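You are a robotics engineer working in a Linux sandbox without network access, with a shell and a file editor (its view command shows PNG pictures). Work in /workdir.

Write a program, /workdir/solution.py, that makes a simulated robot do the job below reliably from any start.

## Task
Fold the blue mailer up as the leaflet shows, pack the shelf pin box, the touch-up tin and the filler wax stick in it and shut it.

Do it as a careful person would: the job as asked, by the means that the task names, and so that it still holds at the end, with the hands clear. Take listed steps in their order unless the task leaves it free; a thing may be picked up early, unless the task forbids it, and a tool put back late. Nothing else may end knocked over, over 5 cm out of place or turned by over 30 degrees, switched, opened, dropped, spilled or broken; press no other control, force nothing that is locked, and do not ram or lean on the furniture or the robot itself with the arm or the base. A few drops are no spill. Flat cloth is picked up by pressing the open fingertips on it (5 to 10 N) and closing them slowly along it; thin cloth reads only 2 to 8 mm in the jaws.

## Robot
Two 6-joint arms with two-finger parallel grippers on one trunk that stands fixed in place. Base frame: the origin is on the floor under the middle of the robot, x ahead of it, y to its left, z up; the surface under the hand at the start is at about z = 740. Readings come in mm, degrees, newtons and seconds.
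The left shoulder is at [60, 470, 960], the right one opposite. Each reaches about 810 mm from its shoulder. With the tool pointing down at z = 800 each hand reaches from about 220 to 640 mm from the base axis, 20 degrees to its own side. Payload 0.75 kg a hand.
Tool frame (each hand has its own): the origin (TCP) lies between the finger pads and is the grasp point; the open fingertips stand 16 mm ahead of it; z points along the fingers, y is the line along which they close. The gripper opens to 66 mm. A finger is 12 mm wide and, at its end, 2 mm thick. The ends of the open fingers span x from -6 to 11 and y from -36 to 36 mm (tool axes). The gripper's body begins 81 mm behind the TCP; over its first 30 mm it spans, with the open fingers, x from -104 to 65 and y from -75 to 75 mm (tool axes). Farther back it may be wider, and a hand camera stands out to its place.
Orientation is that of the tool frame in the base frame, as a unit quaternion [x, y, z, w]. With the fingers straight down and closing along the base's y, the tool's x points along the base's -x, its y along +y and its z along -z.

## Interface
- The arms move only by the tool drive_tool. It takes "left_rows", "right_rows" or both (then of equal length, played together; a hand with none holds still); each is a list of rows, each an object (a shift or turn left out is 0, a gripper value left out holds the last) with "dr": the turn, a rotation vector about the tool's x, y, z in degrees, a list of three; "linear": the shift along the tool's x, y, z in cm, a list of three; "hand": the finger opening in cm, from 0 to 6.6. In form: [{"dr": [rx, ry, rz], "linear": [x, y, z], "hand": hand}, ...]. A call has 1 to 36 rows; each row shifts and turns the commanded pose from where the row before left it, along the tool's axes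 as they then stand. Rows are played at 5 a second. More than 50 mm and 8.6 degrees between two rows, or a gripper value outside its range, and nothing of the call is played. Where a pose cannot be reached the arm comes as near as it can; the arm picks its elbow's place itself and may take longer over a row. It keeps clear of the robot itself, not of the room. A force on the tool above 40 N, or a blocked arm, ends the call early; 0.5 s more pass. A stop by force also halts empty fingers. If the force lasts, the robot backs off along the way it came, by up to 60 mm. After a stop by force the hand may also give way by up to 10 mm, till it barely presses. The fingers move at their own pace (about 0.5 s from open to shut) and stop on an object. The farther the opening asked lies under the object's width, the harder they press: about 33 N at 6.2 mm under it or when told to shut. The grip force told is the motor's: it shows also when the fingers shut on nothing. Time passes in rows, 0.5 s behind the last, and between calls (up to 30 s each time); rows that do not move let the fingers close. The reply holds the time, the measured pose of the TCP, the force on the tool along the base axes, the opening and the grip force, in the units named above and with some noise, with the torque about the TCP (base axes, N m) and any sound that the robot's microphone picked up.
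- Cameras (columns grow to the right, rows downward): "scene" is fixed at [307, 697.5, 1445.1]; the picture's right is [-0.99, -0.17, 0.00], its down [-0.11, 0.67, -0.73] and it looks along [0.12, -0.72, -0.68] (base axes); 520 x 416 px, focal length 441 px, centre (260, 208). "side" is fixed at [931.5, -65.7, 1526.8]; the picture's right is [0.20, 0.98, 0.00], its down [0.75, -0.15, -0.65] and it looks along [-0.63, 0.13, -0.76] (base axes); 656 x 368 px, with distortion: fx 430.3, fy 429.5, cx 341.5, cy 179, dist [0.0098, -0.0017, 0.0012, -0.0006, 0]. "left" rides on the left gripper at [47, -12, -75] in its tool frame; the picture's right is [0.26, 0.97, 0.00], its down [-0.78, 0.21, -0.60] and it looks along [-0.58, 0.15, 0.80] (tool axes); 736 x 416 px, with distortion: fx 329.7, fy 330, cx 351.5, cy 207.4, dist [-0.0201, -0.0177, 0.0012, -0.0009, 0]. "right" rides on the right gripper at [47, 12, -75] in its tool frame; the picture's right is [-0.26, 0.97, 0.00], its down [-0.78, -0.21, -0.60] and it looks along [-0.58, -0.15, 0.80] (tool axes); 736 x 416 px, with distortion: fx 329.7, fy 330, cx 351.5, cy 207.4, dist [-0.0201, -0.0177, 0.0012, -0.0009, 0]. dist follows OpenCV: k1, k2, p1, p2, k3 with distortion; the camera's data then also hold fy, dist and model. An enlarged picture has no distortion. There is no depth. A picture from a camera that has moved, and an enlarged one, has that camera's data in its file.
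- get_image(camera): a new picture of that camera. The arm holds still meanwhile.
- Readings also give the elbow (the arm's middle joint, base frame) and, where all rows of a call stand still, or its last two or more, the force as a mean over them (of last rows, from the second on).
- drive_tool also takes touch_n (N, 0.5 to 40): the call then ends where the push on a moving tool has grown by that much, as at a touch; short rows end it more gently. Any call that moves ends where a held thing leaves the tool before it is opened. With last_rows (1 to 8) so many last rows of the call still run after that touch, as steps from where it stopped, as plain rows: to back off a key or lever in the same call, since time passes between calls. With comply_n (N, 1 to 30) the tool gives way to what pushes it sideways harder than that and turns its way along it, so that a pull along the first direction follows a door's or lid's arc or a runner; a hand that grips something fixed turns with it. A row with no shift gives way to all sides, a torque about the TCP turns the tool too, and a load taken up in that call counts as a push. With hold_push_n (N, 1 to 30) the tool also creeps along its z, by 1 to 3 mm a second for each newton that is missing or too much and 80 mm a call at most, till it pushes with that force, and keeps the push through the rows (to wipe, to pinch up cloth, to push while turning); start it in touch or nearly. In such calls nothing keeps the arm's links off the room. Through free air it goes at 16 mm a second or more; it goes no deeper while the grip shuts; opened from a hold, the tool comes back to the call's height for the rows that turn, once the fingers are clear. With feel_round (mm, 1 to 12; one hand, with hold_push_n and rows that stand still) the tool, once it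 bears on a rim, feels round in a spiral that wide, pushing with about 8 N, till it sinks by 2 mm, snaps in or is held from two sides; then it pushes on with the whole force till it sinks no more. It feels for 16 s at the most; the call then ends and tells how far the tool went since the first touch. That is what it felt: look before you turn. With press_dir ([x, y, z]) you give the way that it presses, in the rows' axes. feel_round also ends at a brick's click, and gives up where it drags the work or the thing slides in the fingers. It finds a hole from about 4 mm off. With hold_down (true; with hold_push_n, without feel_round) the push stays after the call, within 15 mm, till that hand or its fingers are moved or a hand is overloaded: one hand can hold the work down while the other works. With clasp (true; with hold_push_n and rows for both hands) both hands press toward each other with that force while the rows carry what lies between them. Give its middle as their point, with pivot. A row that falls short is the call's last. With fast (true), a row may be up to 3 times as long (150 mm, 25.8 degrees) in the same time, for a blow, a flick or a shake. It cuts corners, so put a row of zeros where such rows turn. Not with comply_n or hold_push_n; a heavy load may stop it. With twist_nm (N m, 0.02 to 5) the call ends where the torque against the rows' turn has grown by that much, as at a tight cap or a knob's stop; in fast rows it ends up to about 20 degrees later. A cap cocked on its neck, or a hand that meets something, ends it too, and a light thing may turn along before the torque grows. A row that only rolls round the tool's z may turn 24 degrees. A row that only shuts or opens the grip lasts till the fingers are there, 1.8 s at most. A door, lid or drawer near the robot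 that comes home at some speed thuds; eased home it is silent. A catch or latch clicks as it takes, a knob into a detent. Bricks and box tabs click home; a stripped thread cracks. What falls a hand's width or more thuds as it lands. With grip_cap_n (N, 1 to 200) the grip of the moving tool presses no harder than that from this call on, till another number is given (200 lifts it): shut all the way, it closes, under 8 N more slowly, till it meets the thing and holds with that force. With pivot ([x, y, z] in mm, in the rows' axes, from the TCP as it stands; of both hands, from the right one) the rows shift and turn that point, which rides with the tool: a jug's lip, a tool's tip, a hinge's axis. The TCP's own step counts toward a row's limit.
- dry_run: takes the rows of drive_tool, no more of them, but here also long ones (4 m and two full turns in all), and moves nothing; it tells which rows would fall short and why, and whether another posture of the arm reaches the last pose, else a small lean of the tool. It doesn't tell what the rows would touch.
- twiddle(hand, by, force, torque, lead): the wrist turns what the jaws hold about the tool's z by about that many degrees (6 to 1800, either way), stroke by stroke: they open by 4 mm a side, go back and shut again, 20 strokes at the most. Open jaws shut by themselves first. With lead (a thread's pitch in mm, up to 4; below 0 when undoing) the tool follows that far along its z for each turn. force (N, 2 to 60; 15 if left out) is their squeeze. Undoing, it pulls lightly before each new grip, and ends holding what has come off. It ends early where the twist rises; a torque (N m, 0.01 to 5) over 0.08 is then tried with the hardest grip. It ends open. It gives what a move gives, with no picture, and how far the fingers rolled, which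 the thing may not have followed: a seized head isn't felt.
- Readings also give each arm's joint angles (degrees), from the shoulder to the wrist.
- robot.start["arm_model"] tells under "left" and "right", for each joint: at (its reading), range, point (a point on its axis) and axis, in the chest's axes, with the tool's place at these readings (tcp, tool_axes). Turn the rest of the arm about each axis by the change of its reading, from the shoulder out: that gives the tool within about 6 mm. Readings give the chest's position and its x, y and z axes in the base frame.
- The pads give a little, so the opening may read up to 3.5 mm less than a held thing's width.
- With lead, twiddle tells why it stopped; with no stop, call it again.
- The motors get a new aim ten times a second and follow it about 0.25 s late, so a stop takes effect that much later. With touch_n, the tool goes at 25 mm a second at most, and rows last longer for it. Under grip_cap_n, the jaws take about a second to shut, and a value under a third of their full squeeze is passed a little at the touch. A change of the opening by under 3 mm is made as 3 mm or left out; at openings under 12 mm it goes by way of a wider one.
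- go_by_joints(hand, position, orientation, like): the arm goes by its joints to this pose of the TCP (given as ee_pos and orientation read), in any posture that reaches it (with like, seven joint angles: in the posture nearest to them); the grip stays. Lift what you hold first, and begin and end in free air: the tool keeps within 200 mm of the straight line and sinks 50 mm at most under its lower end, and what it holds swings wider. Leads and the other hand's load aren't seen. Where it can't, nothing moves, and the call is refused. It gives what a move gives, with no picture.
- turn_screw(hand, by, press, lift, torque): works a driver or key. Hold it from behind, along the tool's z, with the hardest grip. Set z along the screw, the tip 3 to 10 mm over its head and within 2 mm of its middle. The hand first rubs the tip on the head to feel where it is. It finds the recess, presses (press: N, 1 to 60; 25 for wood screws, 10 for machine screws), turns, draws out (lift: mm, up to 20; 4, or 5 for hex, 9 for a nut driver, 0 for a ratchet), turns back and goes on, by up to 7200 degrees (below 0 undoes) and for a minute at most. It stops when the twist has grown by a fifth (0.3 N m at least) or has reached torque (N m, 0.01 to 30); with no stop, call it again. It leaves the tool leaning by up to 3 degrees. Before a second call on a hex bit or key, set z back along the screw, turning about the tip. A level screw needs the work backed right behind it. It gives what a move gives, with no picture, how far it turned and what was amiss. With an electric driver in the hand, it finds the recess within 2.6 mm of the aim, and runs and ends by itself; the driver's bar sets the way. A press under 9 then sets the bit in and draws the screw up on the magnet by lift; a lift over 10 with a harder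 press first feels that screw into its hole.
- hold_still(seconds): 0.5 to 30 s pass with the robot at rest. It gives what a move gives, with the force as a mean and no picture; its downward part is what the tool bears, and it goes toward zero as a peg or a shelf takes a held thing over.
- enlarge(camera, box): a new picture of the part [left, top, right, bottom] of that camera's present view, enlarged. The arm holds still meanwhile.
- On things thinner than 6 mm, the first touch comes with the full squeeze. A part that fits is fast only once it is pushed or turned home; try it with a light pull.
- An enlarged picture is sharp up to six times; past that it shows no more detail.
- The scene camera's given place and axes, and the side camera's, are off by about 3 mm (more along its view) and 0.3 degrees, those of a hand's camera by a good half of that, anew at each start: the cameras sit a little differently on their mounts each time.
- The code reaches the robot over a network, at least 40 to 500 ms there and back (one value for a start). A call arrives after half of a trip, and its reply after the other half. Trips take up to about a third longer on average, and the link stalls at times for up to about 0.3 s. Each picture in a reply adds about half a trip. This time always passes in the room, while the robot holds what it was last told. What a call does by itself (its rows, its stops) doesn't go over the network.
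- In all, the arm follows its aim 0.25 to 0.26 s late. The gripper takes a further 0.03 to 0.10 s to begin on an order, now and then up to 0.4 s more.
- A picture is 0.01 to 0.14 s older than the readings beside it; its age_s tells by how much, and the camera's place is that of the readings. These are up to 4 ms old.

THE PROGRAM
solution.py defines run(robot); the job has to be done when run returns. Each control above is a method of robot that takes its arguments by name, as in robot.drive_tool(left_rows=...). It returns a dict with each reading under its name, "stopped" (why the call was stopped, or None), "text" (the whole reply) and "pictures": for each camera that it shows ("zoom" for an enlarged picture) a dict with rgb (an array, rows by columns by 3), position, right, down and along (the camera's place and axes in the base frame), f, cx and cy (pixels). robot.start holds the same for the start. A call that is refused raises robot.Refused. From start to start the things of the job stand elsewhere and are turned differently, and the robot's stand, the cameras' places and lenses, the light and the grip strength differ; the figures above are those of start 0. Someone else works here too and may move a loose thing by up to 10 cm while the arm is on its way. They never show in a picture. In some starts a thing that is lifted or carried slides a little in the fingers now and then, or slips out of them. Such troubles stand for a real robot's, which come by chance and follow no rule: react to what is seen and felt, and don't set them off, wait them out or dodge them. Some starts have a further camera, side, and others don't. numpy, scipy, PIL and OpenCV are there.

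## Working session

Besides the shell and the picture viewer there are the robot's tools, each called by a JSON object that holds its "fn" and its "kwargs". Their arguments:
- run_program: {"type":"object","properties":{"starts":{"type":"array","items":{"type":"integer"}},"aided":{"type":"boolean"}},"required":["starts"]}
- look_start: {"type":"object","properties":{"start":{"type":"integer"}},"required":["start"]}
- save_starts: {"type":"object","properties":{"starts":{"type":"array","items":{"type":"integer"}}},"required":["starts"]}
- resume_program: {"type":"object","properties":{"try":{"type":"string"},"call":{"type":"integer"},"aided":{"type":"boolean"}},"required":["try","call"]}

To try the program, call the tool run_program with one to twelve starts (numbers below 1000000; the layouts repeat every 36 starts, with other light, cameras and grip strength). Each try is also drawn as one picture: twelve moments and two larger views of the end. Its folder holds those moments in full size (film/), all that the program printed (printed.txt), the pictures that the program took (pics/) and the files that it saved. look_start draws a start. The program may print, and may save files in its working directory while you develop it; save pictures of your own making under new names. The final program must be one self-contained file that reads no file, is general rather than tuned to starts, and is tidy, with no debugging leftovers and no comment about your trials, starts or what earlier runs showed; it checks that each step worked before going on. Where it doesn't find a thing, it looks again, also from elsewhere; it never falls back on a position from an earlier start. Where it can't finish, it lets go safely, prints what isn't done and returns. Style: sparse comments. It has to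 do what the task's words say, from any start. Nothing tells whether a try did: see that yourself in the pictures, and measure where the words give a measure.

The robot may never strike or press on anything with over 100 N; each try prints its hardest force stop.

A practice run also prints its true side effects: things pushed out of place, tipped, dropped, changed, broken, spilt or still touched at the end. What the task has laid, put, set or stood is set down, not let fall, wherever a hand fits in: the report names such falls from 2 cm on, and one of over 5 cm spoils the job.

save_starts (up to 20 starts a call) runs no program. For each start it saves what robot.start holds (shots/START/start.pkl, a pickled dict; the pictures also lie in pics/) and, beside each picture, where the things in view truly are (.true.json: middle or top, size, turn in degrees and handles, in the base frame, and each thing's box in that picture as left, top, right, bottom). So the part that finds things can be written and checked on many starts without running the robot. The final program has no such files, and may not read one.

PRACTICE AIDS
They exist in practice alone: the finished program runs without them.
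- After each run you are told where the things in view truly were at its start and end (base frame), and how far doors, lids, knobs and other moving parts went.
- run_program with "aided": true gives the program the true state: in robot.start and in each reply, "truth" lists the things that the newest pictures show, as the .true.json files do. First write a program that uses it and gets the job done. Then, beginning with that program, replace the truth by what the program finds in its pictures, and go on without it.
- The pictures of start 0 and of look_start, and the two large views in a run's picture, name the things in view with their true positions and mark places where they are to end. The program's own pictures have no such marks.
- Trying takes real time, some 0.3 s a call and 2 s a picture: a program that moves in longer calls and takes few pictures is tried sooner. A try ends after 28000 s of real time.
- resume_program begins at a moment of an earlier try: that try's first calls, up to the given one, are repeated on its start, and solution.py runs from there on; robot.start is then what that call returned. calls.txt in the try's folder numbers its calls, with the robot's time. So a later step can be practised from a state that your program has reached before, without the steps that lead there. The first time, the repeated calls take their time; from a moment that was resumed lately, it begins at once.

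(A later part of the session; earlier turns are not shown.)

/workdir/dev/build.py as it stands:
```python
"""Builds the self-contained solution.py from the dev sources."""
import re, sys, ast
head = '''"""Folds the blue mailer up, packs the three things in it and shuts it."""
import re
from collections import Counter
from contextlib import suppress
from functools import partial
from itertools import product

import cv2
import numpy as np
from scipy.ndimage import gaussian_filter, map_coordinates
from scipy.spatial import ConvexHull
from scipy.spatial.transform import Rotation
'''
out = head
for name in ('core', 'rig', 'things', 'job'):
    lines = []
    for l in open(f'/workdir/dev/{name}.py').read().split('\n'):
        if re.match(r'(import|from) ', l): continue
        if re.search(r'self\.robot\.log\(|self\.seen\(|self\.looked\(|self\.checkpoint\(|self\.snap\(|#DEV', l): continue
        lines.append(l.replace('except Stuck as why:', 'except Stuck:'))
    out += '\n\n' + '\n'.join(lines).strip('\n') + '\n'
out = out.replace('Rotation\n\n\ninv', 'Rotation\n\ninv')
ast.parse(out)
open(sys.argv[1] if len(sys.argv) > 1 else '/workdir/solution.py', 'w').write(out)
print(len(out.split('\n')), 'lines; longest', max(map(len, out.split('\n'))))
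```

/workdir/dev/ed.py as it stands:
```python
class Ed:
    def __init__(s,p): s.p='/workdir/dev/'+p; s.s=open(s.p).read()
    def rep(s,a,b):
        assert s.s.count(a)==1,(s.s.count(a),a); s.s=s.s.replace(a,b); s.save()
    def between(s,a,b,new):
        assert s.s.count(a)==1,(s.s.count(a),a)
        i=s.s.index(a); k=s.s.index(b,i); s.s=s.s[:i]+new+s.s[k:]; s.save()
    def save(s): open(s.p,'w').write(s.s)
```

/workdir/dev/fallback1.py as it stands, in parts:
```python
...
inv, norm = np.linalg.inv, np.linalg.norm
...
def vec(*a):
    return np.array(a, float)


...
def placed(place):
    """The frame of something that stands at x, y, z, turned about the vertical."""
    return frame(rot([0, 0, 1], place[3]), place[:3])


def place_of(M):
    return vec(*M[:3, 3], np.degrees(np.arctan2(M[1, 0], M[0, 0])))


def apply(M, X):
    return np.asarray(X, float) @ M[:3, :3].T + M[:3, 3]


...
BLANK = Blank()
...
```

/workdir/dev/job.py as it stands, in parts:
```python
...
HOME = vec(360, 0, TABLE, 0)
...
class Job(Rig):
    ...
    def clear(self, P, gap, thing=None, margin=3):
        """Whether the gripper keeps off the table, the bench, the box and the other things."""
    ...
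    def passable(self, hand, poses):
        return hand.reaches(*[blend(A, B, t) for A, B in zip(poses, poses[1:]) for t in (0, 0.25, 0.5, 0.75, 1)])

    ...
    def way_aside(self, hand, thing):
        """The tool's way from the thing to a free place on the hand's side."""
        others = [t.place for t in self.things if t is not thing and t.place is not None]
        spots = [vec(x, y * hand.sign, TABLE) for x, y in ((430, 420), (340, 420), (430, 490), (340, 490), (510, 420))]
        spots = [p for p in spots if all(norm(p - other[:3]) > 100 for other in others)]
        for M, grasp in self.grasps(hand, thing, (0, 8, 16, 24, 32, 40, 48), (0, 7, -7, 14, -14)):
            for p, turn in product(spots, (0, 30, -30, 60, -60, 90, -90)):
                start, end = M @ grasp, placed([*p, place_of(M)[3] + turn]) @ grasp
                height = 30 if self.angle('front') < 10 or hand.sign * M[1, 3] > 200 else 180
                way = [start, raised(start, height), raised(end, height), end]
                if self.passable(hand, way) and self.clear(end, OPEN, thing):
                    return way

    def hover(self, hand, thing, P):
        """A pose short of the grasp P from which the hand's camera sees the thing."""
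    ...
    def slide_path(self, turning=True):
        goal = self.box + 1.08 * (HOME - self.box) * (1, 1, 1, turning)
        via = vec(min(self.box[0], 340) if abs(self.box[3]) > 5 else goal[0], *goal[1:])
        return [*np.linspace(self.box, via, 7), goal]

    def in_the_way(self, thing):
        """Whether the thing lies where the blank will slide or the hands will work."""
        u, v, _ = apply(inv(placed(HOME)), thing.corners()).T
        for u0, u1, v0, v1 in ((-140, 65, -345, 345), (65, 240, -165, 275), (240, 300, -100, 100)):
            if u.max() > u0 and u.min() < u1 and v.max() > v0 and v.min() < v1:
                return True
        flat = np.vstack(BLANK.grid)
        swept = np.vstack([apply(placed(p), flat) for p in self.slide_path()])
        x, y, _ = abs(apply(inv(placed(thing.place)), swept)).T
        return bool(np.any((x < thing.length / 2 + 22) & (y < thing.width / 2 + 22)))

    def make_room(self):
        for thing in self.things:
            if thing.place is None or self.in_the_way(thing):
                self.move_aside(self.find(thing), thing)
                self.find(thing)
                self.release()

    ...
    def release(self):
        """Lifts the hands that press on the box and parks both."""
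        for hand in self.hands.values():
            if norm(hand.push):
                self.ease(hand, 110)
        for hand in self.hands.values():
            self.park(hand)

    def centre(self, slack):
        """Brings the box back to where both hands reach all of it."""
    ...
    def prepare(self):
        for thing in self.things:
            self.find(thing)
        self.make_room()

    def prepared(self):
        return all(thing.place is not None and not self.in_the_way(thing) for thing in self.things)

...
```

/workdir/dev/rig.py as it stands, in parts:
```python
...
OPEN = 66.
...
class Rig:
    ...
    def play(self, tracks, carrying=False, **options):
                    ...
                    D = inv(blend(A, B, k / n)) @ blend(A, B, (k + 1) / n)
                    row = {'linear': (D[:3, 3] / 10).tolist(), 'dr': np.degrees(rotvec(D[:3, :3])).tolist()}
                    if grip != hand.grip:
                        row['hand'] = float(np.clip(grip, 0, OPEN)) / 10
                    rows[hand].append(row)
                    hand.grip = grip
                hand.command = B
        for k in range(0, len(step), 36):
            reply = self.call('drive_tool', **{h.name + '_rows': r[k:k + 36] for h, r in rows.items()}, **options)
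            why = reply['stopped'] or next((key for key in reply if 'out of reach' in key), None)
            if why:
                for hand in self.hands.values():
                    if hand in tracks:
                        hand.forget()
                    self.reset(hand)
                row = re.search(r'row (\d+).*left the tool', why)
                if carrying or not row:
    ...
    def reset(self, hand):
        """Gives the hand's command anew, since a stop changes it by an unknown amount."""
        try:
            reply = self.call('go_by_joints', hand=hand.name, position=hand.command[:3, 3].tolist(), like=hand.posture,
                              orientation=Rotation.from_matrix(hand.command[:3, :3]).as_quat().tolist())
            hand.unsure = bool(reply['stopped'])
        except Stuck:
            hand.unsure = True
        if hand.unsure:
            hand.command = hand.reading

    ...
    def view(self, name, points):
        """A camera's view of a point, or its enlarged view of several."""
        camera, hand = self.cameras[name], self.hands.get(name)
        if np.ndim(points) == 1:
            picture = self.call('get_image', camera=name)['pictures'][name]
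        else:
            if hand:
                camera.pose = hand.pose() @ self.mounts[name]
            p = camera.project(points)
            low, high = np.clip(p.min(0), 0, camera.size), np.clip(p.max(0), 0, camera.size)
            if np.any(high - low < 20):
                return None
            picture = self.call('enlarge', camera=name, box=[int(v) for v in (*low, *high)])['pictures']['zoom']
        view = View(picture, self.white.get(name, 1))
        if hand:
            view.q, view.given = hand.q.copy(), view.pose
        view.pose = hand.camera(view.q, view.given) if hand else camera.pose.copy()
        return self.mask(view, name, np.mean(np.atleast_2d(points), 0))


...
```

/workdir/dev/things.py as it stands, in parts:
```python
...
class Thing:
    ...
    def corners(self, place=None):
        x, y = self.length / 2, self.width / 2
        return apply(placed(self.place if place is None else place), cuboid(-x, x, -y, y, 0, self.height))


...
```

{"fn": "run_program", "kwargs": {"starts": [66,67,68,69,70,71]}}

```text
start 66: the program ran to its end; ended at 1472 s after 597 calls; force stops 0; side effects: none; picture: runs/086_start66/film.png
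truly, at the start (base frame, mm): blue mailer middle [287.0, 90.0, 741.0], turned -80.0 degrees; shelf pin box middle [498.0, 276.0, 749.0], turned -57.0 degrees; blue mailer inside top [291.0, 90.0, 743.0], turned -80.0 degrees; touch-up tin middle [461.0, 380.0, 749.0], turned -85.0 degrees; filler wax stick middle [504.0, -119.0, 748.0], turned -17.0 degrees; blue mailer right outer wall middle [309.0, -32.0, 741.0], turned to -0.0 degrees (shut 90.0, open 0.0); blue mailer right back ear middle [389.0, -8.0, 741.0], turned to 0.0 degrees (shut 90.0, open 0.0); blue mailer right wall top middle [315.0, -66.0, 741.0], turned to 0.0 degrees (shut 90.0, open 0.0); blue mailer right inner wall middle [320.0, -99.0, 741.0], turned to 0.0 degrees (shut 90.0, open 0.0); blue mailer right front ear middle [225.0, -37.0, 741.0], turned to -0.0 degrees (shut 90.0, open 0.0); blue mailer right lid wing middle [470.0, 16.0, 741.0], turned to 0.0 degrees (shut 90.0, open 0.0); blue mailer back wall middle [370.0, 104.0, 741.0], turned to -0.0 degrees (shut 90.0, open 0.0); blue mailer lid middle [452.0, 119.0, 741.0], turned to -0.0 degrees (shut 90.0, open 0.0); blue mailer front wall middle [204.0, 75.0, 741.0], turned to -0.0 degrees (shut 90.0, open 0.0); blue mailer left inner wall middle [253.0, 278.0, 741.0], turned to 0.0 degrees (shut 90.0, open 0.0); blue mailer left back ear middle [349.0, 216.0, 741.0], turned to 0.0 degrees (shut 90.0, open 0.0)
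truly, at the end (base frame, mm): blue mailer middle [354.0, 2.0, 741.0], turned -92.0 degrees; shelf pin box middle [360.0, 39.0, 752.0], turned 178.0 degrees; blue mailer inside top [358.0, 2.0, 743.0], turned -92.0 degrees; touch-up tin middle [354.0, -46.0, 752.0], turned -165.0 degrees; filler wax stick middle [358.0, -1.0, 751.0], turned -2.0 degrees; blue mailer right wall top middle [351.0, -88.0, 802.0], turned to 93.0 degrees (shut 90.0, open 0.0); blue mailer left wall top middle [357.0, 92.0, 803.0], turned to 90.1 degrees (shut 90.0, open 0.0); blue mailer left front ear middle [327.0, 93.0, 771.0], turned to 89.5 degrees (shut 90.0, open 0.0); blue mailer right front ear middle [321.0, -87.0, 771.0], turned to 89.9 degrees (shut 90.0, open 0.0); blue mailer right outer wall middle [351.0, -91.0, 772.0], turned to 89.6 degrees (shut 90.0, open 0.0); blue mailer left outer wall middle [357.0, 96.0, 772.0], turned to 89.5 degrees (shut 90.0, open 0.0); blue mailer right lid wing middle [352.0, -78.0, 778.0], turned to 93.3 degrees (shut 90.0, open 0.0); blue mailer left lid wing middle [358.0, 83.0, 778.0], turned to 93.8 degrees (shut 90.0, open 0.0); blue mailer right inner wall middle [351.0, -84.0, 772.0], turned to 86.3 degrees (shut 90.0, open 0.0); blue mailer left inner wall middle [357.0, 89.0, 773.0], turned to 89.2 degrees (shut 90.0, open 0.0); blue mailer right back ear middle [381.0, -89.0, 770.0], turned to 89.5 degrees (shut 90.0, open 0.0)
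truly, parts that move: blue mailer right outer wall turns from 90 (shut) to 0 (open) degrees: -0 at the start, -0 to 90.5 on the way, 89.6 at the end; blue mailer right back ear turns from 90 (shut) to 0 (open) degrees: 0 at the start, -45.6 to 138.4 on the way, 89.5 at the end; blue mailer right wall top turns from 90 (shut) to 0 (open) degrees: 0 at the start, 0 to 98.9 on the way, 93 at the end; blue mailer right inner wall turns from 90 (shut) to 0 (open) degrees: 0 at the start, -0.1 to 108.1 on the way, 86.3 at the end; blue mailer right front ear turns from 90 (shut) to 0 (open) degrees: -0 at the start, -62.1 to 170.6 on the way, 89.9 at the end; blue mailer right lid wing turns from 90 (shut) to 0 (open) degrees: 0 at the start, -0.1 to 156.2 on the way, 93.3 at the end; blue mailer back wall turns from 90 (shut) to 0 (open) degrees: -0 at the start, -0 to 159.6 on the way, 91.2 at the end; blue mailer lid turns from 90 (shut) to 0 (open) degrees: -0 at the start, -94.7 to 91.3 on the way, 91.3 at the end

start 67: the program ran to its end; ended at 1404 s after 574 calls; force stops 0; side effects: none; picture: runs/086_start67/film.png
truly, at the start (base frame, mm): blue mailer middle [329.0, 110.0, 741.0], turned -112.0 degrees; shelf pin box middle [295.0, 361.0, 749.0], turned -51.0 degrees; blue mailer inside top [333.0, 108.0, 743.0], turned -112.0 degrees; touch-up tin middle [474.0, 378.0, 749.0], turned -71.0 degrees; filler wax stick middle [575.0, -113.0, 748.0], turned -17.0 degrees; blue mailer right back ear middle [363.0, -27.0, 741.0], turned to 0.0 degrees (shut 90.0, open 0.0); blue mailer right outer wall middle [282.0, -5.0, 741.0], turned to -0.0 degrees (shut 90.0, open 0.0); blue mailer right wall top middle [269.0, -36.0,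 741.0], turned to 0.0 degrees (shut 90.0, open 0.0); blue mailer back wall middle [407.0, 78.0, 741.0], turned to -0.0 degrees (shut 90.0, open 0.0); blue mailer right lid wing middle [445.0, -50.0, 741.0], turned to 0.0 degrees (shut 90.0, open 0.0); blue mailer right inner wall middle [257.0, -67.0, 741.0], turned to 0.0 degrees (shut 90.0, open 0.0); blue mailer lid middle [484.0, 46.0, 741.0], turned to -0.0 degrees (shut 90.0, open 0.0); blue mailer left inner wall middle [401.0, 287.0, 741.0], turned to 0.0 degrees (shut 90.0, open 0.0); blue mailer right front ear middle [209.0, 36.0, 741.0], turned to -0.0 degrees (shut 90.0, open 0.0); blue mailer left wall top middle [389.0, 256.0, 741.0], turned to 0.0 degrees (shut 90.0, open 0.0); blue mailer front wall middle [251.0, 142.0, 741.0], turned to 0.0 degrees (shut 90.0, open 0.0)
truly, at the end (base frame, mm): blue mailer middle [358.0, 1.0, 741.0], turned -91.0 degrees; shelf pin box middle [363.0, 38.0, 752.0], turned 179.0 degrees; blue mailer inside top [362.0, 1.0, 743.0], turned -91.0 degrees; touch-up tin middle [356.0, -50.0, 752.0], turned -149.0 degrees; filler wax stick middle [361.0, -5.0, 751.0], turned -1.0 degrees; blue mailer right wall top middle [356.0, -89.0, 802.0], turned to 92.8 degrees (shut 90.0, open 0.0); blue mailer left wall top middle [360.0, 91.0, 802.0], turned to 92.7 degrees (shut 90.0, open 0.0); blue mailer right front ear middle [325.0, -88.0, 771.0], turned to 89.9 degrees (shut 90.0, open 0.0); blue mailer right outer wall middle [356.0, -92.0, 772.0], turned to 89.6 degrees (shut 90.0, open 0.0); blue mailer left front ear middle [329.0, 92.0, 771.0], turned to 89.5 degrees (shut 90.0, open 0.0); blue mailer right lid wing middle [357.0, -80.0, 778.0], turned to 92.7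 degrees (shut 90.0, open 0.0); blue mailer left outer wall middle [360.0, 95.0, 772.0], turned to 89.6 degrees (shut 90.0, open 0.0); blue mailer right inner wall middle [356.0, -85.0, 772.0], turned to 86.5 degrees (shut 90.0, open 0.0); blue mailer left lid wing middle [361.0, 82.0, 778.0], turned to 94.1 degrees (shut 90.0, open 0.0); blue mailer left inner wall middle [360.0, 88.0, 772.0], turned to 86.6 degrees (shut 90.0, open 0.0); blue mailer right back ear middle [386.0, -89.0, 770.0], turned to 89.9 degrees (shut 90.0, open 0.0)
truly, parts that move: blue mailer right back ear turns from 90 (shut) to 0 (open) degrees: 0 at the start, -58.7 to 157.2 on the way, 89.9 at the end; blue mailer right outer wall turns from 90 (shut) to 0 (open) degrees: -0 at the start, -0 to 90.7 on the way, 89.6 at the end; blue mailer right wall top turns from 90 (shut) to 0 (open) degrees: 0 at the start, -0.1 to 98.7 on the way, 92.8 at the end; blue mailer back wall turns from 90 (shut) to 0 (open) degrees: -0 at the start, -0 to 159.9 on the way, 91.1 at the end; blue mailer right lid wing turns from 90 (shut) to 0 (open) degrees: 0 at the start, 0 to 155.3 on the way, 92.7 at the end; blue mailer right inner wall turns from 90 (shut) to 0 (open) degrees: 0 at the start, 0 to 106.7 on the way, 86.5 at the end; blue mailer lid turns from 90 (shut) to 0 (open) degrees: -0 at the start, -92.2 to 91.4 on the way, 91.4 at the end; blue mailer left inner wall turns from 90 (shut) to 0 (open) degrees: 0 at the start, 0 to 109.1 on the way, 86.6 at the end

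start 68: the program ran to its end; ended at 624 s after 283 calls; force stops 0; side effects: none; picture: runs/086_start68/film.png
truly, at the start (base frame, mm): blue mailer middle [347.0, 152.0, 741.0], turned -106.0 degrees; shelf pin box middle [299.0, 376.0, 749.0], turned -74.0 degrees; blue mailer inside top [350.0, 151.0, 743.0], turned -106.0 degrees; touch-up tin middle [546.0, 398.0, 749.0], turned -134.0 degrees; filler wax stick middle [533.0, -116.0, 748.0], turned -26.0 degrees; blue mailer right outer wall middle [312.0, 33.0, 741.0], turned to -0.0 degrees (shut 90.0, open 0.0); blue mailer right wall top middle [302.0, 0.0, 741.0], turned to 0.0 degrees (shut 90.0, open 0.0); blue mailer right front ear middle [235.0, 66.0, 741.0], turned to -0.0 degrees (shut 90.0, open 0.0); blue mailer right inner wall middle [293.0, -32.0, 741.0], turned to 0.0 degrees (shut 90.0, open 0.0); blue mailer right back ear middle [395.0, 20.0, 741.0], turned to 0.0 degrees (shut 90.0, open 0.0); blue mailer left inner wall middle [400.0, 336.0, 741.0], turned to 0.0 degrees (shut 90.0, open 0.0); blue mailer front wall middle [266.0, 176.0, 741.0], turned to 0.0 degrees (shut 90.0, open 0.0); blue mailer left wall top middle [391.0, 304.0, 741.0], turned to 0.0 degrees (shut 90.0, open 0.0); blue mailer back wall middle [428.0, 128.0, 741.0], turned to -0.0 degrees (shut 90.0, open 0.0); blue mailer left outer wall middle [381.0, 271.0, 741.0], turned to -0.0 degrees (shut 90.0, open 0.0); blue mailer right lid wing middle [479.0, 5.0, 741.0], turned to 0.0 degrees (shut 90.0, open 0.0)
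truly, at the end (base frame, mm): blue mailer middle [347.0, 152.0, 741.0], turned -106.0 degrees; shelf pin box middle [431.0, 417.0, 749.0], turned -75.0 degrees; blue mailer inside top [350.0, 151.0, 743.0], turned -106.0 degrees; touch-up tin middle [546.0, 398.0, 749.0], turned -134.0 degrees; filler wax stick middle [433.0, -424.0, 748.0], turned -27.0 degrees; blue mailer left front ear middle [298.0, 284.0, 741.0], turned to -0.0 degrees (shut 90.0, open 0.0); blue mailer left outer wall middle [381.0, 271.0, 741.0], turned to -0.0 degrees (shut 90.0, open 0.0); blue mailer left wall top middle [391.0, 304.0, 741.0], turned to 0.0 degrees (shut 90.0, open 0.0); blue mailer left inner wall middle [400.0, 336.0, 741.0], turned to 0.0 degrees (shut 90.0, open 0.0); blue mailer front wall middle [266.0, 176.0, 741.0], turned to 0.0 degrees (shut 90.0, open 0.0); blue mailer left back ear middle [458.0, 238.0, 741.0], turned to 0.0 degrees (shut 90.0, open 0.0)
truly, parts that move: blue mailer right outer wall turns from 90 (shut) to 0 (open) degrees: -0 at the start, -0 to -0 on the way, -0 at the end; blue mailer right wall top turns from 90 (shut) to 0 (open) degrees: 0 at the start, 0 to 0 on the way, 0 at the end; blue mailer right front ear turns from 90 (shut) to 0 (open) degrees: -0 at the start, -0 to -0 on the way, -0 at the end; blue mailer right inner wall turns from 90 (shut) to 0 (open) degrees: 0 at the start, 0 to 0 on the way, 0 at the end; blue mailer right back ear turns from 90 (shut) to 0 (open) degrees: 0 at the start, 0 to 0 on the way, 0 at the end; blue mailer left inner wall turns from 90 (shut) to 0 (open) degrees: 0 at the start, 0 to 0 on the way, 0 at the end; blue mailer front wall turns from 90 (shut) to 0 (open) degrees: 0 at the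 start, 0 to 0 on the way, 0 at the end; blue mailer left wall top turns from 90 (shut) to 0 (open) degrees: 0 at the start, 0 to 0 on the way, 0 at the end
Not done: making room, folding up the front wall, folding up the back wall, folding in the left ears, folding in the right ears, locking the left side wall, locking the right side wall, bending the tuck, bending the right wing, bending the left wing, packing the shelf pin box, packing the touch-up tin, packing the filler wax stick, checking that the things lie clear of the flaps, shutting the lid

start 69: the program ran to its end; ended at 1487 s after 595 calls; force stops 0; side effects: none; picture: runs/086_start69/film.png
truly, at the start (base frame, mm): blue mailer middle [343.0, 13.0, 741.0], turned -61.0 degrees; shelf pin box middle [263.0, 308.0, 749.0], turned -96.0 degrees; blue mailer inside top [346.0, 15.0, 743.0], turned -61.0 degrees; touch-up tin middle [465.0, 367.0, 749.0], turned -128.0 degrees; filler wax stick middle [448.0, -262.0, 748.0], turned 5.0 degrees; blue mailer front wall middle [269.0, -28.0, 741.0], turned to 0.0 degrees (shut 90.0, open 0.0); blue mailer right front ear middle [326.0, -127.0, 741.0], turned to -0.0 degrees (shut 90.0, open 0.0); blue mailer left lid wing middle [438.0, 187.0, 741.0], turned to 0.0 degrees (shut 90.0, open 0.0); blue mailer right outer wall middle [404.0, -95.0, 741.0], turned to -0.0 degrees (shut 90.0, open 0.0); blue mailer left front ear middle [214.0, 72.0, 741.0], turned to -0.0 degrees (shut 90.0, open 0.0); blue mailer right wall top middle [420.0, -124.0, 741.0], turned to 0.0 degrees (shut 90.0, open 0.0); blue mailer back wall middle [416.0, 55.0, 741.0], turned to -0.0 degrees (shut 90.0, open 0.0); blue mailer left outer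 wall middle [282.0, 121.0, 741.0], turned to -0.0 degrees (shut 90.0, open 0.0); blue mailer right inner wall middle [437.0, -153.0, 741.0], turned to 0.0 degrees (shut 90.0, open 0.0); blue mailer tuck flap middle [558.0, 134.0, 741.0], turned to -0.0 degrees (shut 90.0, open 0.0); blue mailer right back ear middle [471.0, -45.0, 741.0], turned to 0.0 degrees (shut 90.0, open 0.0)
truly, at the end (base frame, mm): blue mailer middle [358.0, 8.0, 741.0], turned -90.0 degrees; shelf pin box middle [359.0, 47.0, 752.0], turned 179.0 degrees; blue mailer inside top [362.0, 8.0, 743.0], turned -90.0 degrees; touch-up tin middle [355.0, -38.0, 752.0], turned 156.0 degrees; filler wax stick middle [363.0, 5.0, 751.0], turned 180.0 degrees; blue mailer left wall top middle [358.0, 99.0, 803.0], turned to 89.2 degrees (shut 90.0, open 0.0); blue mailer right wall top middle [357.0, -82.0, 802.0], turned to 93.6 degrees (shut 90.0, open 0.0); blue mailer left front ear middle [328.0, 99.0, 771.0], turned to 89.5 degrees (shut 90.0, open 0.0); blue mailer left outer wall middle [358.0, 102.0, 772.0], turned to 89.5 degrees (shut 90.0, open 0.0); blue mailer left lid wing middle [359.0, 89.0, 778.0], turned to 92.6 degrees (shut 90.0, open 0.0); blue mailer left inner wall middle [358.0, 95.0, 773.0], turned to 90.1 degrees (shut 90.0, open 0.0); blue mailer right front ear middle [327.0, -81.0, 771.0], turned to 89.6 degrees (shut 90.0, open 0.0); blue mailer right outer wall middle [357.0, -85.0, 772.0], turned to 89.6 degrees (shut 90.0, open 0.0); blue mailer right lid wing middle [358.0, -72.0, 778.0], turned to 93.5 degrees (shut 90.0, open 0.0); blue mailer right inner wall middle [357.0, -78.0, 772.0], turned to 85.8 degrees (shut 90.0, open 0.0); blue mailer left back ear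 middle [388.0, 98.0, 770.0], turned to 89.5 degrees (shut 90.0, open 0.0)
truly, parts that move: blue mailer front wall turns from 90 (shut) to 0 (open) degrees: 0 at the start, 0 to 156 on the way, 89.3 at the end; blue mailer right front ear turns from 90 (shut) to 0 (open) degrees: -0 at the start, -62.3 to 162.1 on the way, 89.6 at the end; blue mailer left lid wing turns from 90 (shut) to 0 (open) degrees: 0 at the start, 0 to 155.3 on the way, 92.6 at the end; blue mailer right outer wall turns from 90 (shut) to 0 (open) degrees: -0 at the start, -0 to 90.5 on the way, 89.6 at the end; blue mailer left front ear turns from 90 (shut) to 0 (open) degrees: -0 at the start, -62.3 to 160.5 on the way, 89.5 at the end; blue mailer right wall top turns from 90 (shut) to 0 (open) degrees: 0 at the start, 0 to 98.7 on the way, 93.6 at the end; blue mailer back wall turns from 90 (shut) to 0 (open) degrees: -0 at the start, -0 to 158.3 on the way, 91.1 at the end; blue mailer left outer wall turns from 90 (shut) to 0 (open) degrees: -0 at the start, -0.5 to 90.5 on the way, 89.5 at the end

start 70: the program ran to its end; ended at 1450 s after 561 calls; force stops 0; side effects: none; picture: runs/086_start70/film.png
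truly, at the start (base frame, mm): blue mailer middle [398.0, 130.0, 741.0], turned -64.0 degrees; shelf pin box middle [284.0, 370.0, 749.0], turned -62.0 degrees; blue mailer inside top [402.0, 132.0, 743.0], turned -64.0 degrees; touch-up tin middle [591.0, 371.0, 749.0], turned -67.0 degrees; filler wax stick middle [647.0, -206.0, 748.0], turned 8.0 degrees; blue mailer right front ear middle [374.0, -9.0, 741.0], turned to -0.0 degrees (shut 90.0, open 0.0); blue mailer left inner wall middle [314.0, 302.0, 741.0], turned to 0.0 degrees (shut 90.0, open 0.0); blue mailer right outer wall middle [453.0, 19.0, 741.0], turned to -0.0 degrees (shut 90.0, open 0.0); blue mailer right wall top middle [468.0, -12.0, 741.0], turned to 0.0 degrees (shut 90.0, open 0.0); blue mailer left wall top middle [329.0, 272.0, 741.0], turned to 0.0 degrees (shut 90.0, open 0.0); blue mailer right inner wall middle [482.0, -42.0, 741.0], turned to 0.0 degrees (shut 90.0, open 0.0); blue mailer left back ear middle [423.0, 269.0, 741.0], turned to 0.0 degrees (shut 90.0, open 0.0); blue mailer front wall middle [323.0, 93.0, 741.0], turned to 0.0 degrees (shut 90.0, open 0.0); blue mailer left outer wall middle [344.0, 242.0, 741.0], turned to -0.0 degrees (shut 90.0, open 0.0); blue mailer left lid wing middle [503.0, 298.0, 741.0], turned to 0.0 degrees (shut 90.0, open 0.0); blue mailer right back ear middle [523.0, 65.0, 741.0], turned to 0.0 degrees (shut 90.0, open 0.0)
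truly, at the end (base frame, mm): blue mailer middle [354.0, 0.0, 741.0], turned -92.0 degrees; shelf pin box middle [358.0, 36.0, 752.0], turned 178.0 degrees; blue mailer inside top [358.0, 0.0, 743.0], turned -92.0 degrees; touch-up tin middle [353.0, -50.0, 752.0], turned -153.0 degrees; filler wax stick middle [357.0, -7.0, 751.0], turned 178.0 degrees; blue mailer right wall top middle [351.0, -90.0, 802.0], turned to 93.1 degrees (shut 90.0, open 0.0); blue mailer left wall top middle [358.0, 90.0, 803.0], turned to 89.7 degrees (shut 90.0, open 0.0); blue mailer right front ear middle [320.0, -89.0, 771.0], turned to 89.9 degrees (shut 90.0, open 0.0); blue mailer right outer wall middle [350.0, -94.0, 772.0], turned to 89.6 degrees (shut 90.0, open 0.0); blue mailer right lid wing middle [352.0, -81.0, 778.0], turned to 94.4 degrees (shut 90.0, open 0.0); blue mailer left front ear middle [327.0, 91.0, 771.0], turned to 89.5 degrees (shut 90.0, open 0.0); blue mailer right inner wall middle [351.0, -87.0, 772.0], turned to 86.2 degrees (shut 90.0, open 0.0); blue mailer left outer wall middle [358.0, 93.0, 772.0], turned to 89.5 degrees (shut 90.0, open 0.0); blue mailer left lid wing middle [358.0, 80.0, 778.0], turned to 93.9 degrees (shut 90.0, open 0.0); blue mailer left inner wall middle [358.0, 86.0, 773.0], turned to 89.6 degrees (shut 90.0, open 0.0); blue mailer right back ear middle [380.0, -92.0, 770.0], turned to 89.5 degrees (shut 90.0, open 0.0)
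truly, parts that move: blue mailer right front ear turns from 90 (shut) to 0 (open) degrees: -0 at the start, -62 to 171 on the way, 89.9 at the end; blue mailer left inner wall turns from 90 (shut) to 0 (open) degrees: 0 at the start, 0 to 108.7 on the way, 89.6 at the end; blue mailer right outer wall turns from 90 (shut) to 0 (open) degrees: -0 at the start, -0 to 90.4 on the way, 89.6 at the end; blue mailer right wall top turns from 90 (shut) to 0 (open) degrees: 0 at the start, 0 to 99 on the way, 93.1 at the end; blue mailer left wall top turns from 90 (shut) to 0 (open) degrees: 0 at the start, 0 to 98.7 on the way, 89.7 at the end; blue mailer right inner wall turns from 90 (shut) to 0 (open) degrees: 0 at the start, 0 to 107.3 on the way, 86.2 at the end; blue mailer left back ear turns from 90 (shut) to 0 (open) degrees: 0 at the start, -67.1 to 143.1 on the way, 89.5 at the end; blue mailer front wall turns from 90 (shut) to 0 (open) degrees: 0 at the start, 0 to 156 on the way, 89.3 at the end

start 71: the program ran to its end; ended at 1463 s after 553 calls; force stops 0; side effects: none; picture: runs/086_start71/film.png
truly, at the start (base frame, mm): blue mailer middle [349.0, 20.0, 741.0], turned -66.0 degrees; shelf pin box middle [528.0, 272.0, 749.0], turned -78.0 degrees; blue mailer inside top [353.0, 22.0, 743.0], turned -66.0 degrees; touch-up tin middle [516.0, 392.0, 749.0], turned -107.0 degrees; filler wax stick middle [375.0, -275.0, 748.0], turned 16.0 degrees; blue mailer right front ear middle [319.0, -118.0, 741.0], turned to -0.0 degrees (shut 90.0, open 0.0); blue mailer front wall middle [272.0, -14.0, 741.0], turned to 0.0 degrees (shut 90.0, open 0.0); blue mailer left wall top middle [285.0, 164.0, 741.0], turned to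 0.0 degrees (shut 90.0, open 0.0); blue mailer left inner wall middle [272.0, 195.0, 741.0], turned to 0.0 degrees (shut 90.0, open 0.0); blue mailer left outer wall middle [299.0, 133.0, 741.0], turned to -0.0 degrees (shut 90.0, open 0.0); blue mailer right outer wall middle [400.0, -93.0, 741.0], turned to -0.0 degrees (shut 90.0, open 0.0); blue mailer left back ear middle [379.0, 158.0, 741.0], turned to 0.0 degrees (shut 90.0, open 0.0); blue mailer right wall top middle [413.0, -124.0, 741.0], turned to 0.0 degrees (shut 90.0, open 0.0); blue mailer left front ear middle [227.0, 90.0, 741.0], turned to -0.0 degrees (shut 90.0, open 0.0); blue mailer right inner wall middle [427.0, -155.0, 741.0], turned to 0.0 degrees (shut 90.0, open 0.0); blue mailer left lid wing middle [460.0, 183.0, 741.0], turned to 0.0 degrees (shut 90.0, open 0.0)
truly, at the end (base frame, mm): blue mailer middle [361.0, 1.0, 741.0], turned -89.0 degrees; shelf pin box middle [364.0, 38.0, 752.0], turned -180.0 degrees; blue mailer inside top [365.0, 2.0, 743.0], turned -89.0 degrees; touch-up tin middle [361.0, -45.0, 752.0], turned 172.0 degrees; filler wax stick middle [365.0, -2.0, 751.0], turned -179.0 degrees; blue mailer right wall top middle [362.0, -89.0, 803.0], turned to 90.0 degrees (shut 90.0, open 0.0); blue mailer left wall top middle [360.0, 92.0, 802.0], turned to 90.7 degrees (shut 90.0, open 0.0); blue mailer right front ear middle [332.0, -89.0, 771.0], turned to 89.6 degrees (shut 90.0, open 0.0); blue mailer right outer wall middle [362.0, -92.0, 772.0], turned to 89.6 degrees (shut 90.0, open 0.0); blue mailer right lid wing middle [363.0, -79.0, 778.0], turned to 93.7 degrees (shut 90.0, open 0.0); blue mailer left front ear middle [330.0, 91.0, 771.0], turned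 to 89.5 degrees (shut 90.0, open 0.0); blue mailer right inner wall middle [362.0, -85.0, 773.0], turned to 89.3 degrees (shut 90.0, open 0.0); blue mailer left outer wall middle [360.0, 95.0, 772.0], turned to 89.5 degrees (shut 90.0, open 0.0); blue mailer left lid wing middle [361.0, 84.0, 778.0], turned to 89.0 degrees (shut 90.0, open 0.0); blue mailer left inner wall middle [360.0, 88.0, 772.0], turned to 88.7 degrees (shut 90.0, open 0.0); blue mailer right back ear middle [392.0, -88.0, 770.0], turned to 89.5 degrees (shut 90.0, open 0.0)
truly, parts that move: blue mailer right front ear turns from 90 (shut) to 0 (open) degrees: -0 at the start, -57.3 to 160.2 on the way, 89.6 at the end; blue mailer front wall turns from 90 (shut) to 0 (open) degrees: 0 at the start, 0 to 154.5 on the way, 89.2 at the end; blue mailer left wall top turns from 90 (shut) to 0 (open) degrees: 0 at the start, -1.7 to 98 on the way, 90.7 at the end; blue mailer left inner wall turns from 90 (shut) to 0 (open) degrees: 0 at the start, -0.1 to 108.5 on the way, 88.7 at the end; blue mailer left outer wall turns from 90 (shut) to 0 (open) degrees: -0 at the start, -0 to 90.5 on the way, 89.5 at the end; blue mailer right outer wall turns from 90 (shut) to 0 (open) degrees: -0 at the start, -0 to 90.4 on the way, 89.6 at the end; blue mailer left back ear turns from 90 (shut) to 0 (open) degrees: 0 at the start, -61.5 to 135.9 on the way, 89.5 at the end; blue mailer right wall top turns from 90 (shut) to 0 (open) degrees: 0 at the start, -1.5 to 99 on the way, 90 at the end
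```

```bash
cd /workdir; awk '{print $1,$2,$4}' runs/086_start68/calls.txt | sed 's/drive_tool/d/;s/get_image/IMG/;s/enlarge/E/;s/go_by_joints/J/' | awk '{printf "%s:%s ", $1,$3}' | cut -c1-2500; ls runs/086_start68/pics | tail -30
```

```text
1:J 2:J 3:d 4:IMG 5:IMG 6:IMG 7:IMG 8:E 9:E 10:d 11:IMG 12:d 13:IMG 14:d 15:d 16:IMG 17:d 18:d 19:IMG 20:d 21:IMG 22:d 23:IMG 24:d 25:IMG 26:d 27:d 28:IMG 29:d 30:d 31:d 32:IMG 33:d 34:IMG 35:d 36:IMG 37:d 38:IMG 39:d 40:IMG 41:d 42:d 43:IMG 44:d 45:IMG 46:d 47:d 48:IMG 49:d 50:d 51:E 52:E 53:E 54:E 55:d 56:IMG 57:E 58:E 59:d 60:IMG 61:d 62:IMG 63:d 64:IMG 65:d 66:d 67:IMG 68:E 69:d 70:IMG 71:d 72:d 73:IMG 74:d 75:d 76:IMG 77:d 78:d 79:d 80:d 81:IMG 82:d 83:d 84:d 85:d 86:d 87:IMG 88:d 89:d 90:IMG 91:d 92:d 93:IMG 94:d 95:d 96:d 97:d 98:IMG 99:d 100:d 101:d 102:d 103:d 104:IMG 105:d 106:E 107:E 108:E 109:E 110:d 111:IMG 112:d 113:IMG 114:d 115:d 116:IMG 117:d 118:d 119:IMG 120:d 121:d 122:IMG 123:d 124:d 125:d 126:d 127:IMG 128:d 129:d 130:d 131:d 132:d 133:IMG 134:d 135:E 136:E 137:E 138:E 139:d 140:IMG 141:d 142:IMG 143:d 144:d 145:IMG 146:d 147:d 148:IMG 149:d 150:d 151:IMG 152:d 153:d 154:d 155:d 156:IMG 157:d 158:d 159:d 160:d 161:d 162:IMG 163:d 164:E 165:E 166:E 167:E 168:d 169:IMG 170:d 171:IMG 172:d 173:d 174:IMG 175:d 176:d 177:IMG 178:d 179:d 180:IMG 181:d 182:d 183:d 184:d 185:IMG 186:d 187:d 188:d 189:d 190:d 191:IMG 192:d 193:E 194:E 195:E 196:E 197:d 198:IMG 199:d 200:IMG 201:d 202:d 203:IMG 204:d 205:d 206:IMG 207:d 208:d 209:IMG 210:d 211:d 212:d 213:d 214:IMG 215:d 216:d 217:d 218:d 219:d 220:IMG 221:d 222:E 223:E 224:E 225:E 226:d 227:IMG 228:d 229:IMG 230:d 231:d 232:IMG 233:d 234:d 235:IMG 236:d 237:d 238:IMG 239:d 240:d 241:d 242:d 243:IMG 244:d 245:d 246:d 247:d 248:d 249:IMG 250:d 251:E 252:E 253:E 254:E 255:d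 256:IMG 257:d 258:IMG 259:d 260:d 261:IMG 262:d 263:d 264:IMG 265:d 266:d 267:IMG 268:d 269:d 270:d 271:d 272:IMG 273:d 274:d 275:d 276:d 277:d 278:IMG 279:d 280:E 281:E 282:E 283:E 
291_zoom.json
291_zoom.png
292_zoom.json
292_zoom.png
293_zoom.json
293_zoom.png
294_zoom.json
294_zoom.png
296_left.json
296_left.png
298_left.json
298_left.png
302_right.json
302_right.png
305_left.json
305_left.png
308_left.json
308_left.png
313_left.json
313_left.png
320_left.json
320_left.png
322_zoom.json
322_zoom.png
323_zoom.json
323_zoom.png
324_zoom.json
324_zoom.png
325_zoom.json
325_zoom.png
```

View /workdir/runs/086_start68/film.png

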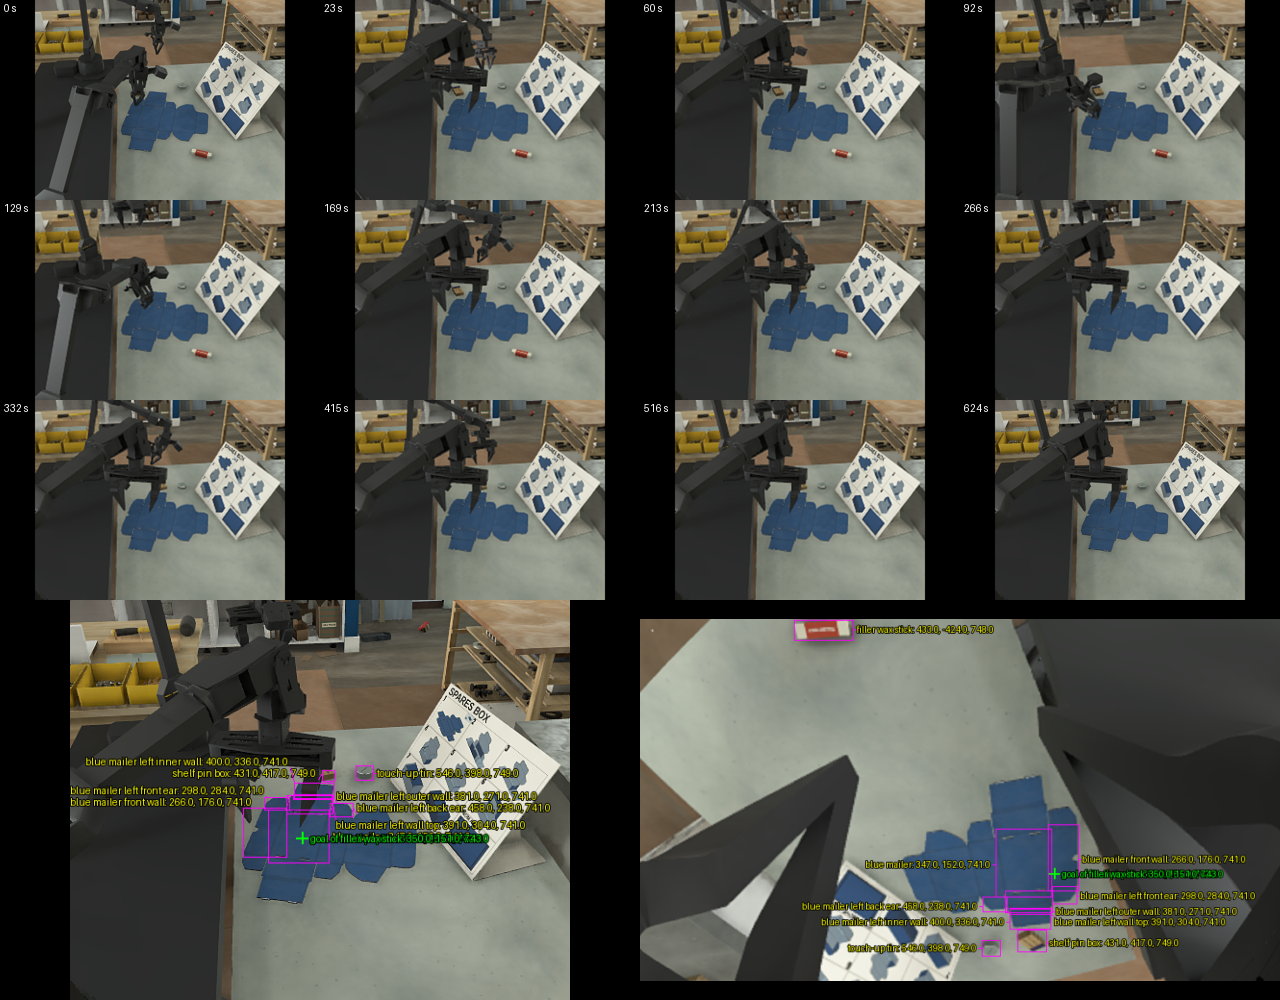

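```bash
cd /workdir; cat dev/plan.py dev/lay.py
```

```text
"""offline planning test of room making and packing over layouts, with moved things"""
import sys,os,traceback; sys.path.insert(0,'/workdir/dev'); os.makedirs('/tmp/fk',exist_ok=True); os.chdir('/tmp/fk')
import rig,job,dv,lay
from job import *
BH=ConvexHull(BENCH).equations
notes=[]
def play(self,tracks,**o):
    for h,steps in tracks.items():
        for k,(q,p,g) in enumerate(steps):
            h.aim=h.q=q; h.push=p; h.grip=g; h.gap=max(g,8)
            if k%2==0 or k==len(steps)-1:
                X=np.vstack(h.parts()[:7]); d=np.maximum(X[:,0]-172,X[:,2]-833).min()
                if d<8: notes.append(('bench',[f.name for f in traceback.extract_stack() if f.filename.endswith('job.py')][-2:].__repr__()))
    return {'stopped':None,'text':''}
def look(j):
    for i,a in j.expected.items(): j.angles[i]=a
    j.expected={}
rig.Rig.play=play; rig.Rig.call=lambda *a,**k:{'stopped':None,'text':''}
class V: hidden=np.zeros(3)
rig.Rig.view=lambda *a:V; Job.look=look; Job.holds=lambda *a:True
def sight(j,t,v,p,*a):
    if v is None: raise Stuck('no view of %s at %s'%(t.name,np.round(p)))
    return p
Job.sight=sight
dv.Spy.log=lambda *a:None; dv.FAKE.append(1)
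class R: start=lay.start(2); Refused=Exception
def test(k,rng,jit):
    j=Job(dv.Spy(R)); T=lay.truth(k); notes.clear()
    for h in j.hands.values(): h.q=h.aim=h.joints(rest_pose(h))
    m=T['blue mailer']; j.box=vec(*m['centre'][:2],740,m['yaw']+90)
    flat=apply(placed(j.box),np.vstack(BLANK.grid))
    def jitter(t,flat):
        p0=t.place.copy()
        for _ in range(50):
            a=rng.uniform(0,360); t.place=p0+vec(cos(a),sin(a),0,0)*rng.uniform(50,100)
            if 245<t.place[0]<650 and norm(flat[:,:2]-t.place[:2],axis=1).min()>50 and all(o is t or norm((o.place-t.place)[:2])>75 for o in j.things): return
        t.place=p0
    for t in j.things:
        c=T.get(t.name); t.place=vec(*c['centre'][:2],740,c['yaw']) if c else vec(500,-250,740,0)
    if jit==1: jitter(j.things[rng.integers(3)],flat)
    before=[t.place[[0,1,3]].round() for t in j.things]; stage='prepare'
    try:
        j.prepare(); j.release(); stage='centre'; j.centre(); j.box=HOME.copy()
        j.angles[:]=90; j.angles[BLANK.index['lid']]=-60; j.angles[BLANK.index['tuck']]=60
        for t in j.things:
            stage='pack '+t.name
            if jit==2: jitter(t,apply(placed(HOME),cuboid(-60,200,-100,100,0,1)[::2].tolist()+[[0,100,0],[0,-100,0],[100,100,0],[100,-100,0]]))
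            before=[t.place[[0,1,3]].round() for t in j.things]
            for n in range(3):
                if j.inside(t): break
                j.pack(t); j.release()
            else: raise Stuck('loops')
    except Stuck as e: print(k,jit,stage,e,*before)
    if notes: print(k,jit,stage,set(notes),*before)
if __name__=='__main__':
    rng=np.random.default_rng(int(sys.argv[2]) if len(sys.argv)>2 else 0)
    for k in range(36): test(k,rng,int(sys.argv[1]))
import sys,json,pickle; sys.path.insert(0,'/workdir/dev')
from rig import *
def truth(st):
    T={}
    for cam in ('scene','side','left','right'):
        try:
            for x in json.load(open(f'/workdir/shots/{st}/pics/000_{cam}.true.json'))['things']: T[x['name']]=x
        except FileNotFoundError: pass
    return T
def start(st): return pickle.load(open(f'/workdir/shots/{st}/start.pkl','rb'))
```

```bash
cd /workdir/dev; python3 - <<'EOF'
from ed import Ed
e=Ed('plan.py')
e.rep("""    return p
""","""    return p+NOISE.normal(size=4)*(2,2,0,2)
NOISE=np.random.default_rng(5); moves=[]
MA=Job.move_aside
def move_aside(j,h,t): p=t.place[:2].round(); way=j.way_aside(h,t); MA(j,h,t); moves.append((t.name[:3],'' if way else 'DRAG',*p,*t.place[:2].round()))
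Job.move_aside=move_aside
""")
e.rep("""        j.prepare(); j.release(); stage='centre'; j.centre(); j.box=HOME.copy()
""","""        moves.clear()
        for n in range(3):
            j.prepare(); j.release(); j.box=j.box+NOISE.normal(size=4)*(2,2,0,0.5)
            if j.prepared(): break
        if n or any(m[1] for m in moves): print(k,jit,'tries',n+1,[' '.join(map(str,m)) for m in moves])
        stage='centre'; j.centre(1); j.box=HOME.copy()
""")
EOF
cd ..; time python3 dev/plan.py 0
```

```text
32 0 tries 3 ['she  299.0 375.0 430.0 420.0', 'fil  538.0 -112.0 430.0 -420.0', 'she  425.0 418.0 430.0 420.0', 'she  429.0 419.0 430.0 420.0']
real	0m46.483s
user	0m46.306s
sys	0m0.276s
```

```bash
cd /workdir/dev; python3 - <<'EOF'
from ed import Ed
e=Ed('job.py')
e.between('''    def in_the_way(self, thing):''','''    def make_room(self):''',
'''    def in_the_way(self, thing, place, spare=0):
        """Whether the thing would lie where the blank will slide or the hands will work."""
        u, v, _ = apply(inv(placed(HOME)), thing.corners(place)).T
        for u0, u1, v0, v1 in ((-140, 65, -345, 345), (65, 240, -165, 275), (240, 300, -100, 100)):
            if u.max() > u0 - spare and u.min() < u1 + spare and v.max() > v0 - spare and v.min() < v1 + spare:
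                return True
        flat = np.vstack(BLANK.grid)
        swept = np.vstack([apply(placed(p), flat) for p in self.slide_path()])
        x, y, _ = abs(apply(inv(placed(place)), swept)).T - spare
        return bool(np.any((x < thing.length / 2 + 22) & (y < thing.width / 2 + 22)))

''')
e.rep("if thing.place is None or self.in_the_way(thing):","if thing.place is None or self.in_the_way(thing, thing.place):")
e.rep("not self.in_the_way(thing) for thing","not self.in_the_way(thing, thing.place) for thing")
e.rep('''                start, end = M @ grasp, placed([*p, place_of(M)[3] + turn]) @ grasp
''','''                place = vec(*p, place_of(M)[3] + turn)
                start, end = M @ grasp, placed(place) @ grasp
''')
e.rep('''                if self.passable(hand, way) and self.clear(end, OPEN, thing):
                    return way

    def hover''','''                if not self.in_the_way(thing, place, 12) and self.passable(hand, way) and self.clear(end, OPEN, thing):
                    return way

    def hover''')
EOF
cd ..; (python3 dev/plan.py 0 1 > /tmp/p0.txt; python3 dev/plan.py 1 2 > /tmp/p1.txt; python3 dev/plan.py 1 4 >> /tmp/p1.txt) & (python3 dev/plan.py 1 3 > /tmp/p3.txt;  python3 dev/plan.py 2 3 > /tmp/p2.txt; python3 dev/plan.py 2 5 >> /tmp/p2.txt); wait; tail -n 30 /tmp/p[0-3].txt | cut -c1-260
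```

```text
==> /tmp/p0.txt <==

==> /tmp/p1.txt <==
1 1 prepare the filler wax stick is out of reach [429. 425. -76.] [ 575.  373. -102.] [646. -55.   9.]
32 1 tries 2 ['she  303.0 382.0 430.0 490.0', 'fil DRAG 590.0 -47.0 557.0 -120.0', 'fil  556.0 -120.0 430.0 -420.0']

==> /tmp/p2.txt <==

==> /tmp/p3.txt <==
33 1 prepare the shelf pin box does not lie still [263. 308. -96.] [ 406.  338. -128.] [ 448. -262.    5.]
```

```bash
cd /workdir; python3 dev/fake.py 2>&1 | tail -2; python3 dev/build.py; python3 dev/unused.py; cp solution.py dev/built_087.py
```

```text
CLOSE side_wall:1002 seat_tabs:414 (10, 'left', 'rail/cam')
CLOSE side_wall:1003 ease:122 (10, 'left', 'cam/rail')
1929 lines; longest 120
undefined set()
undefined self attrs set()
```

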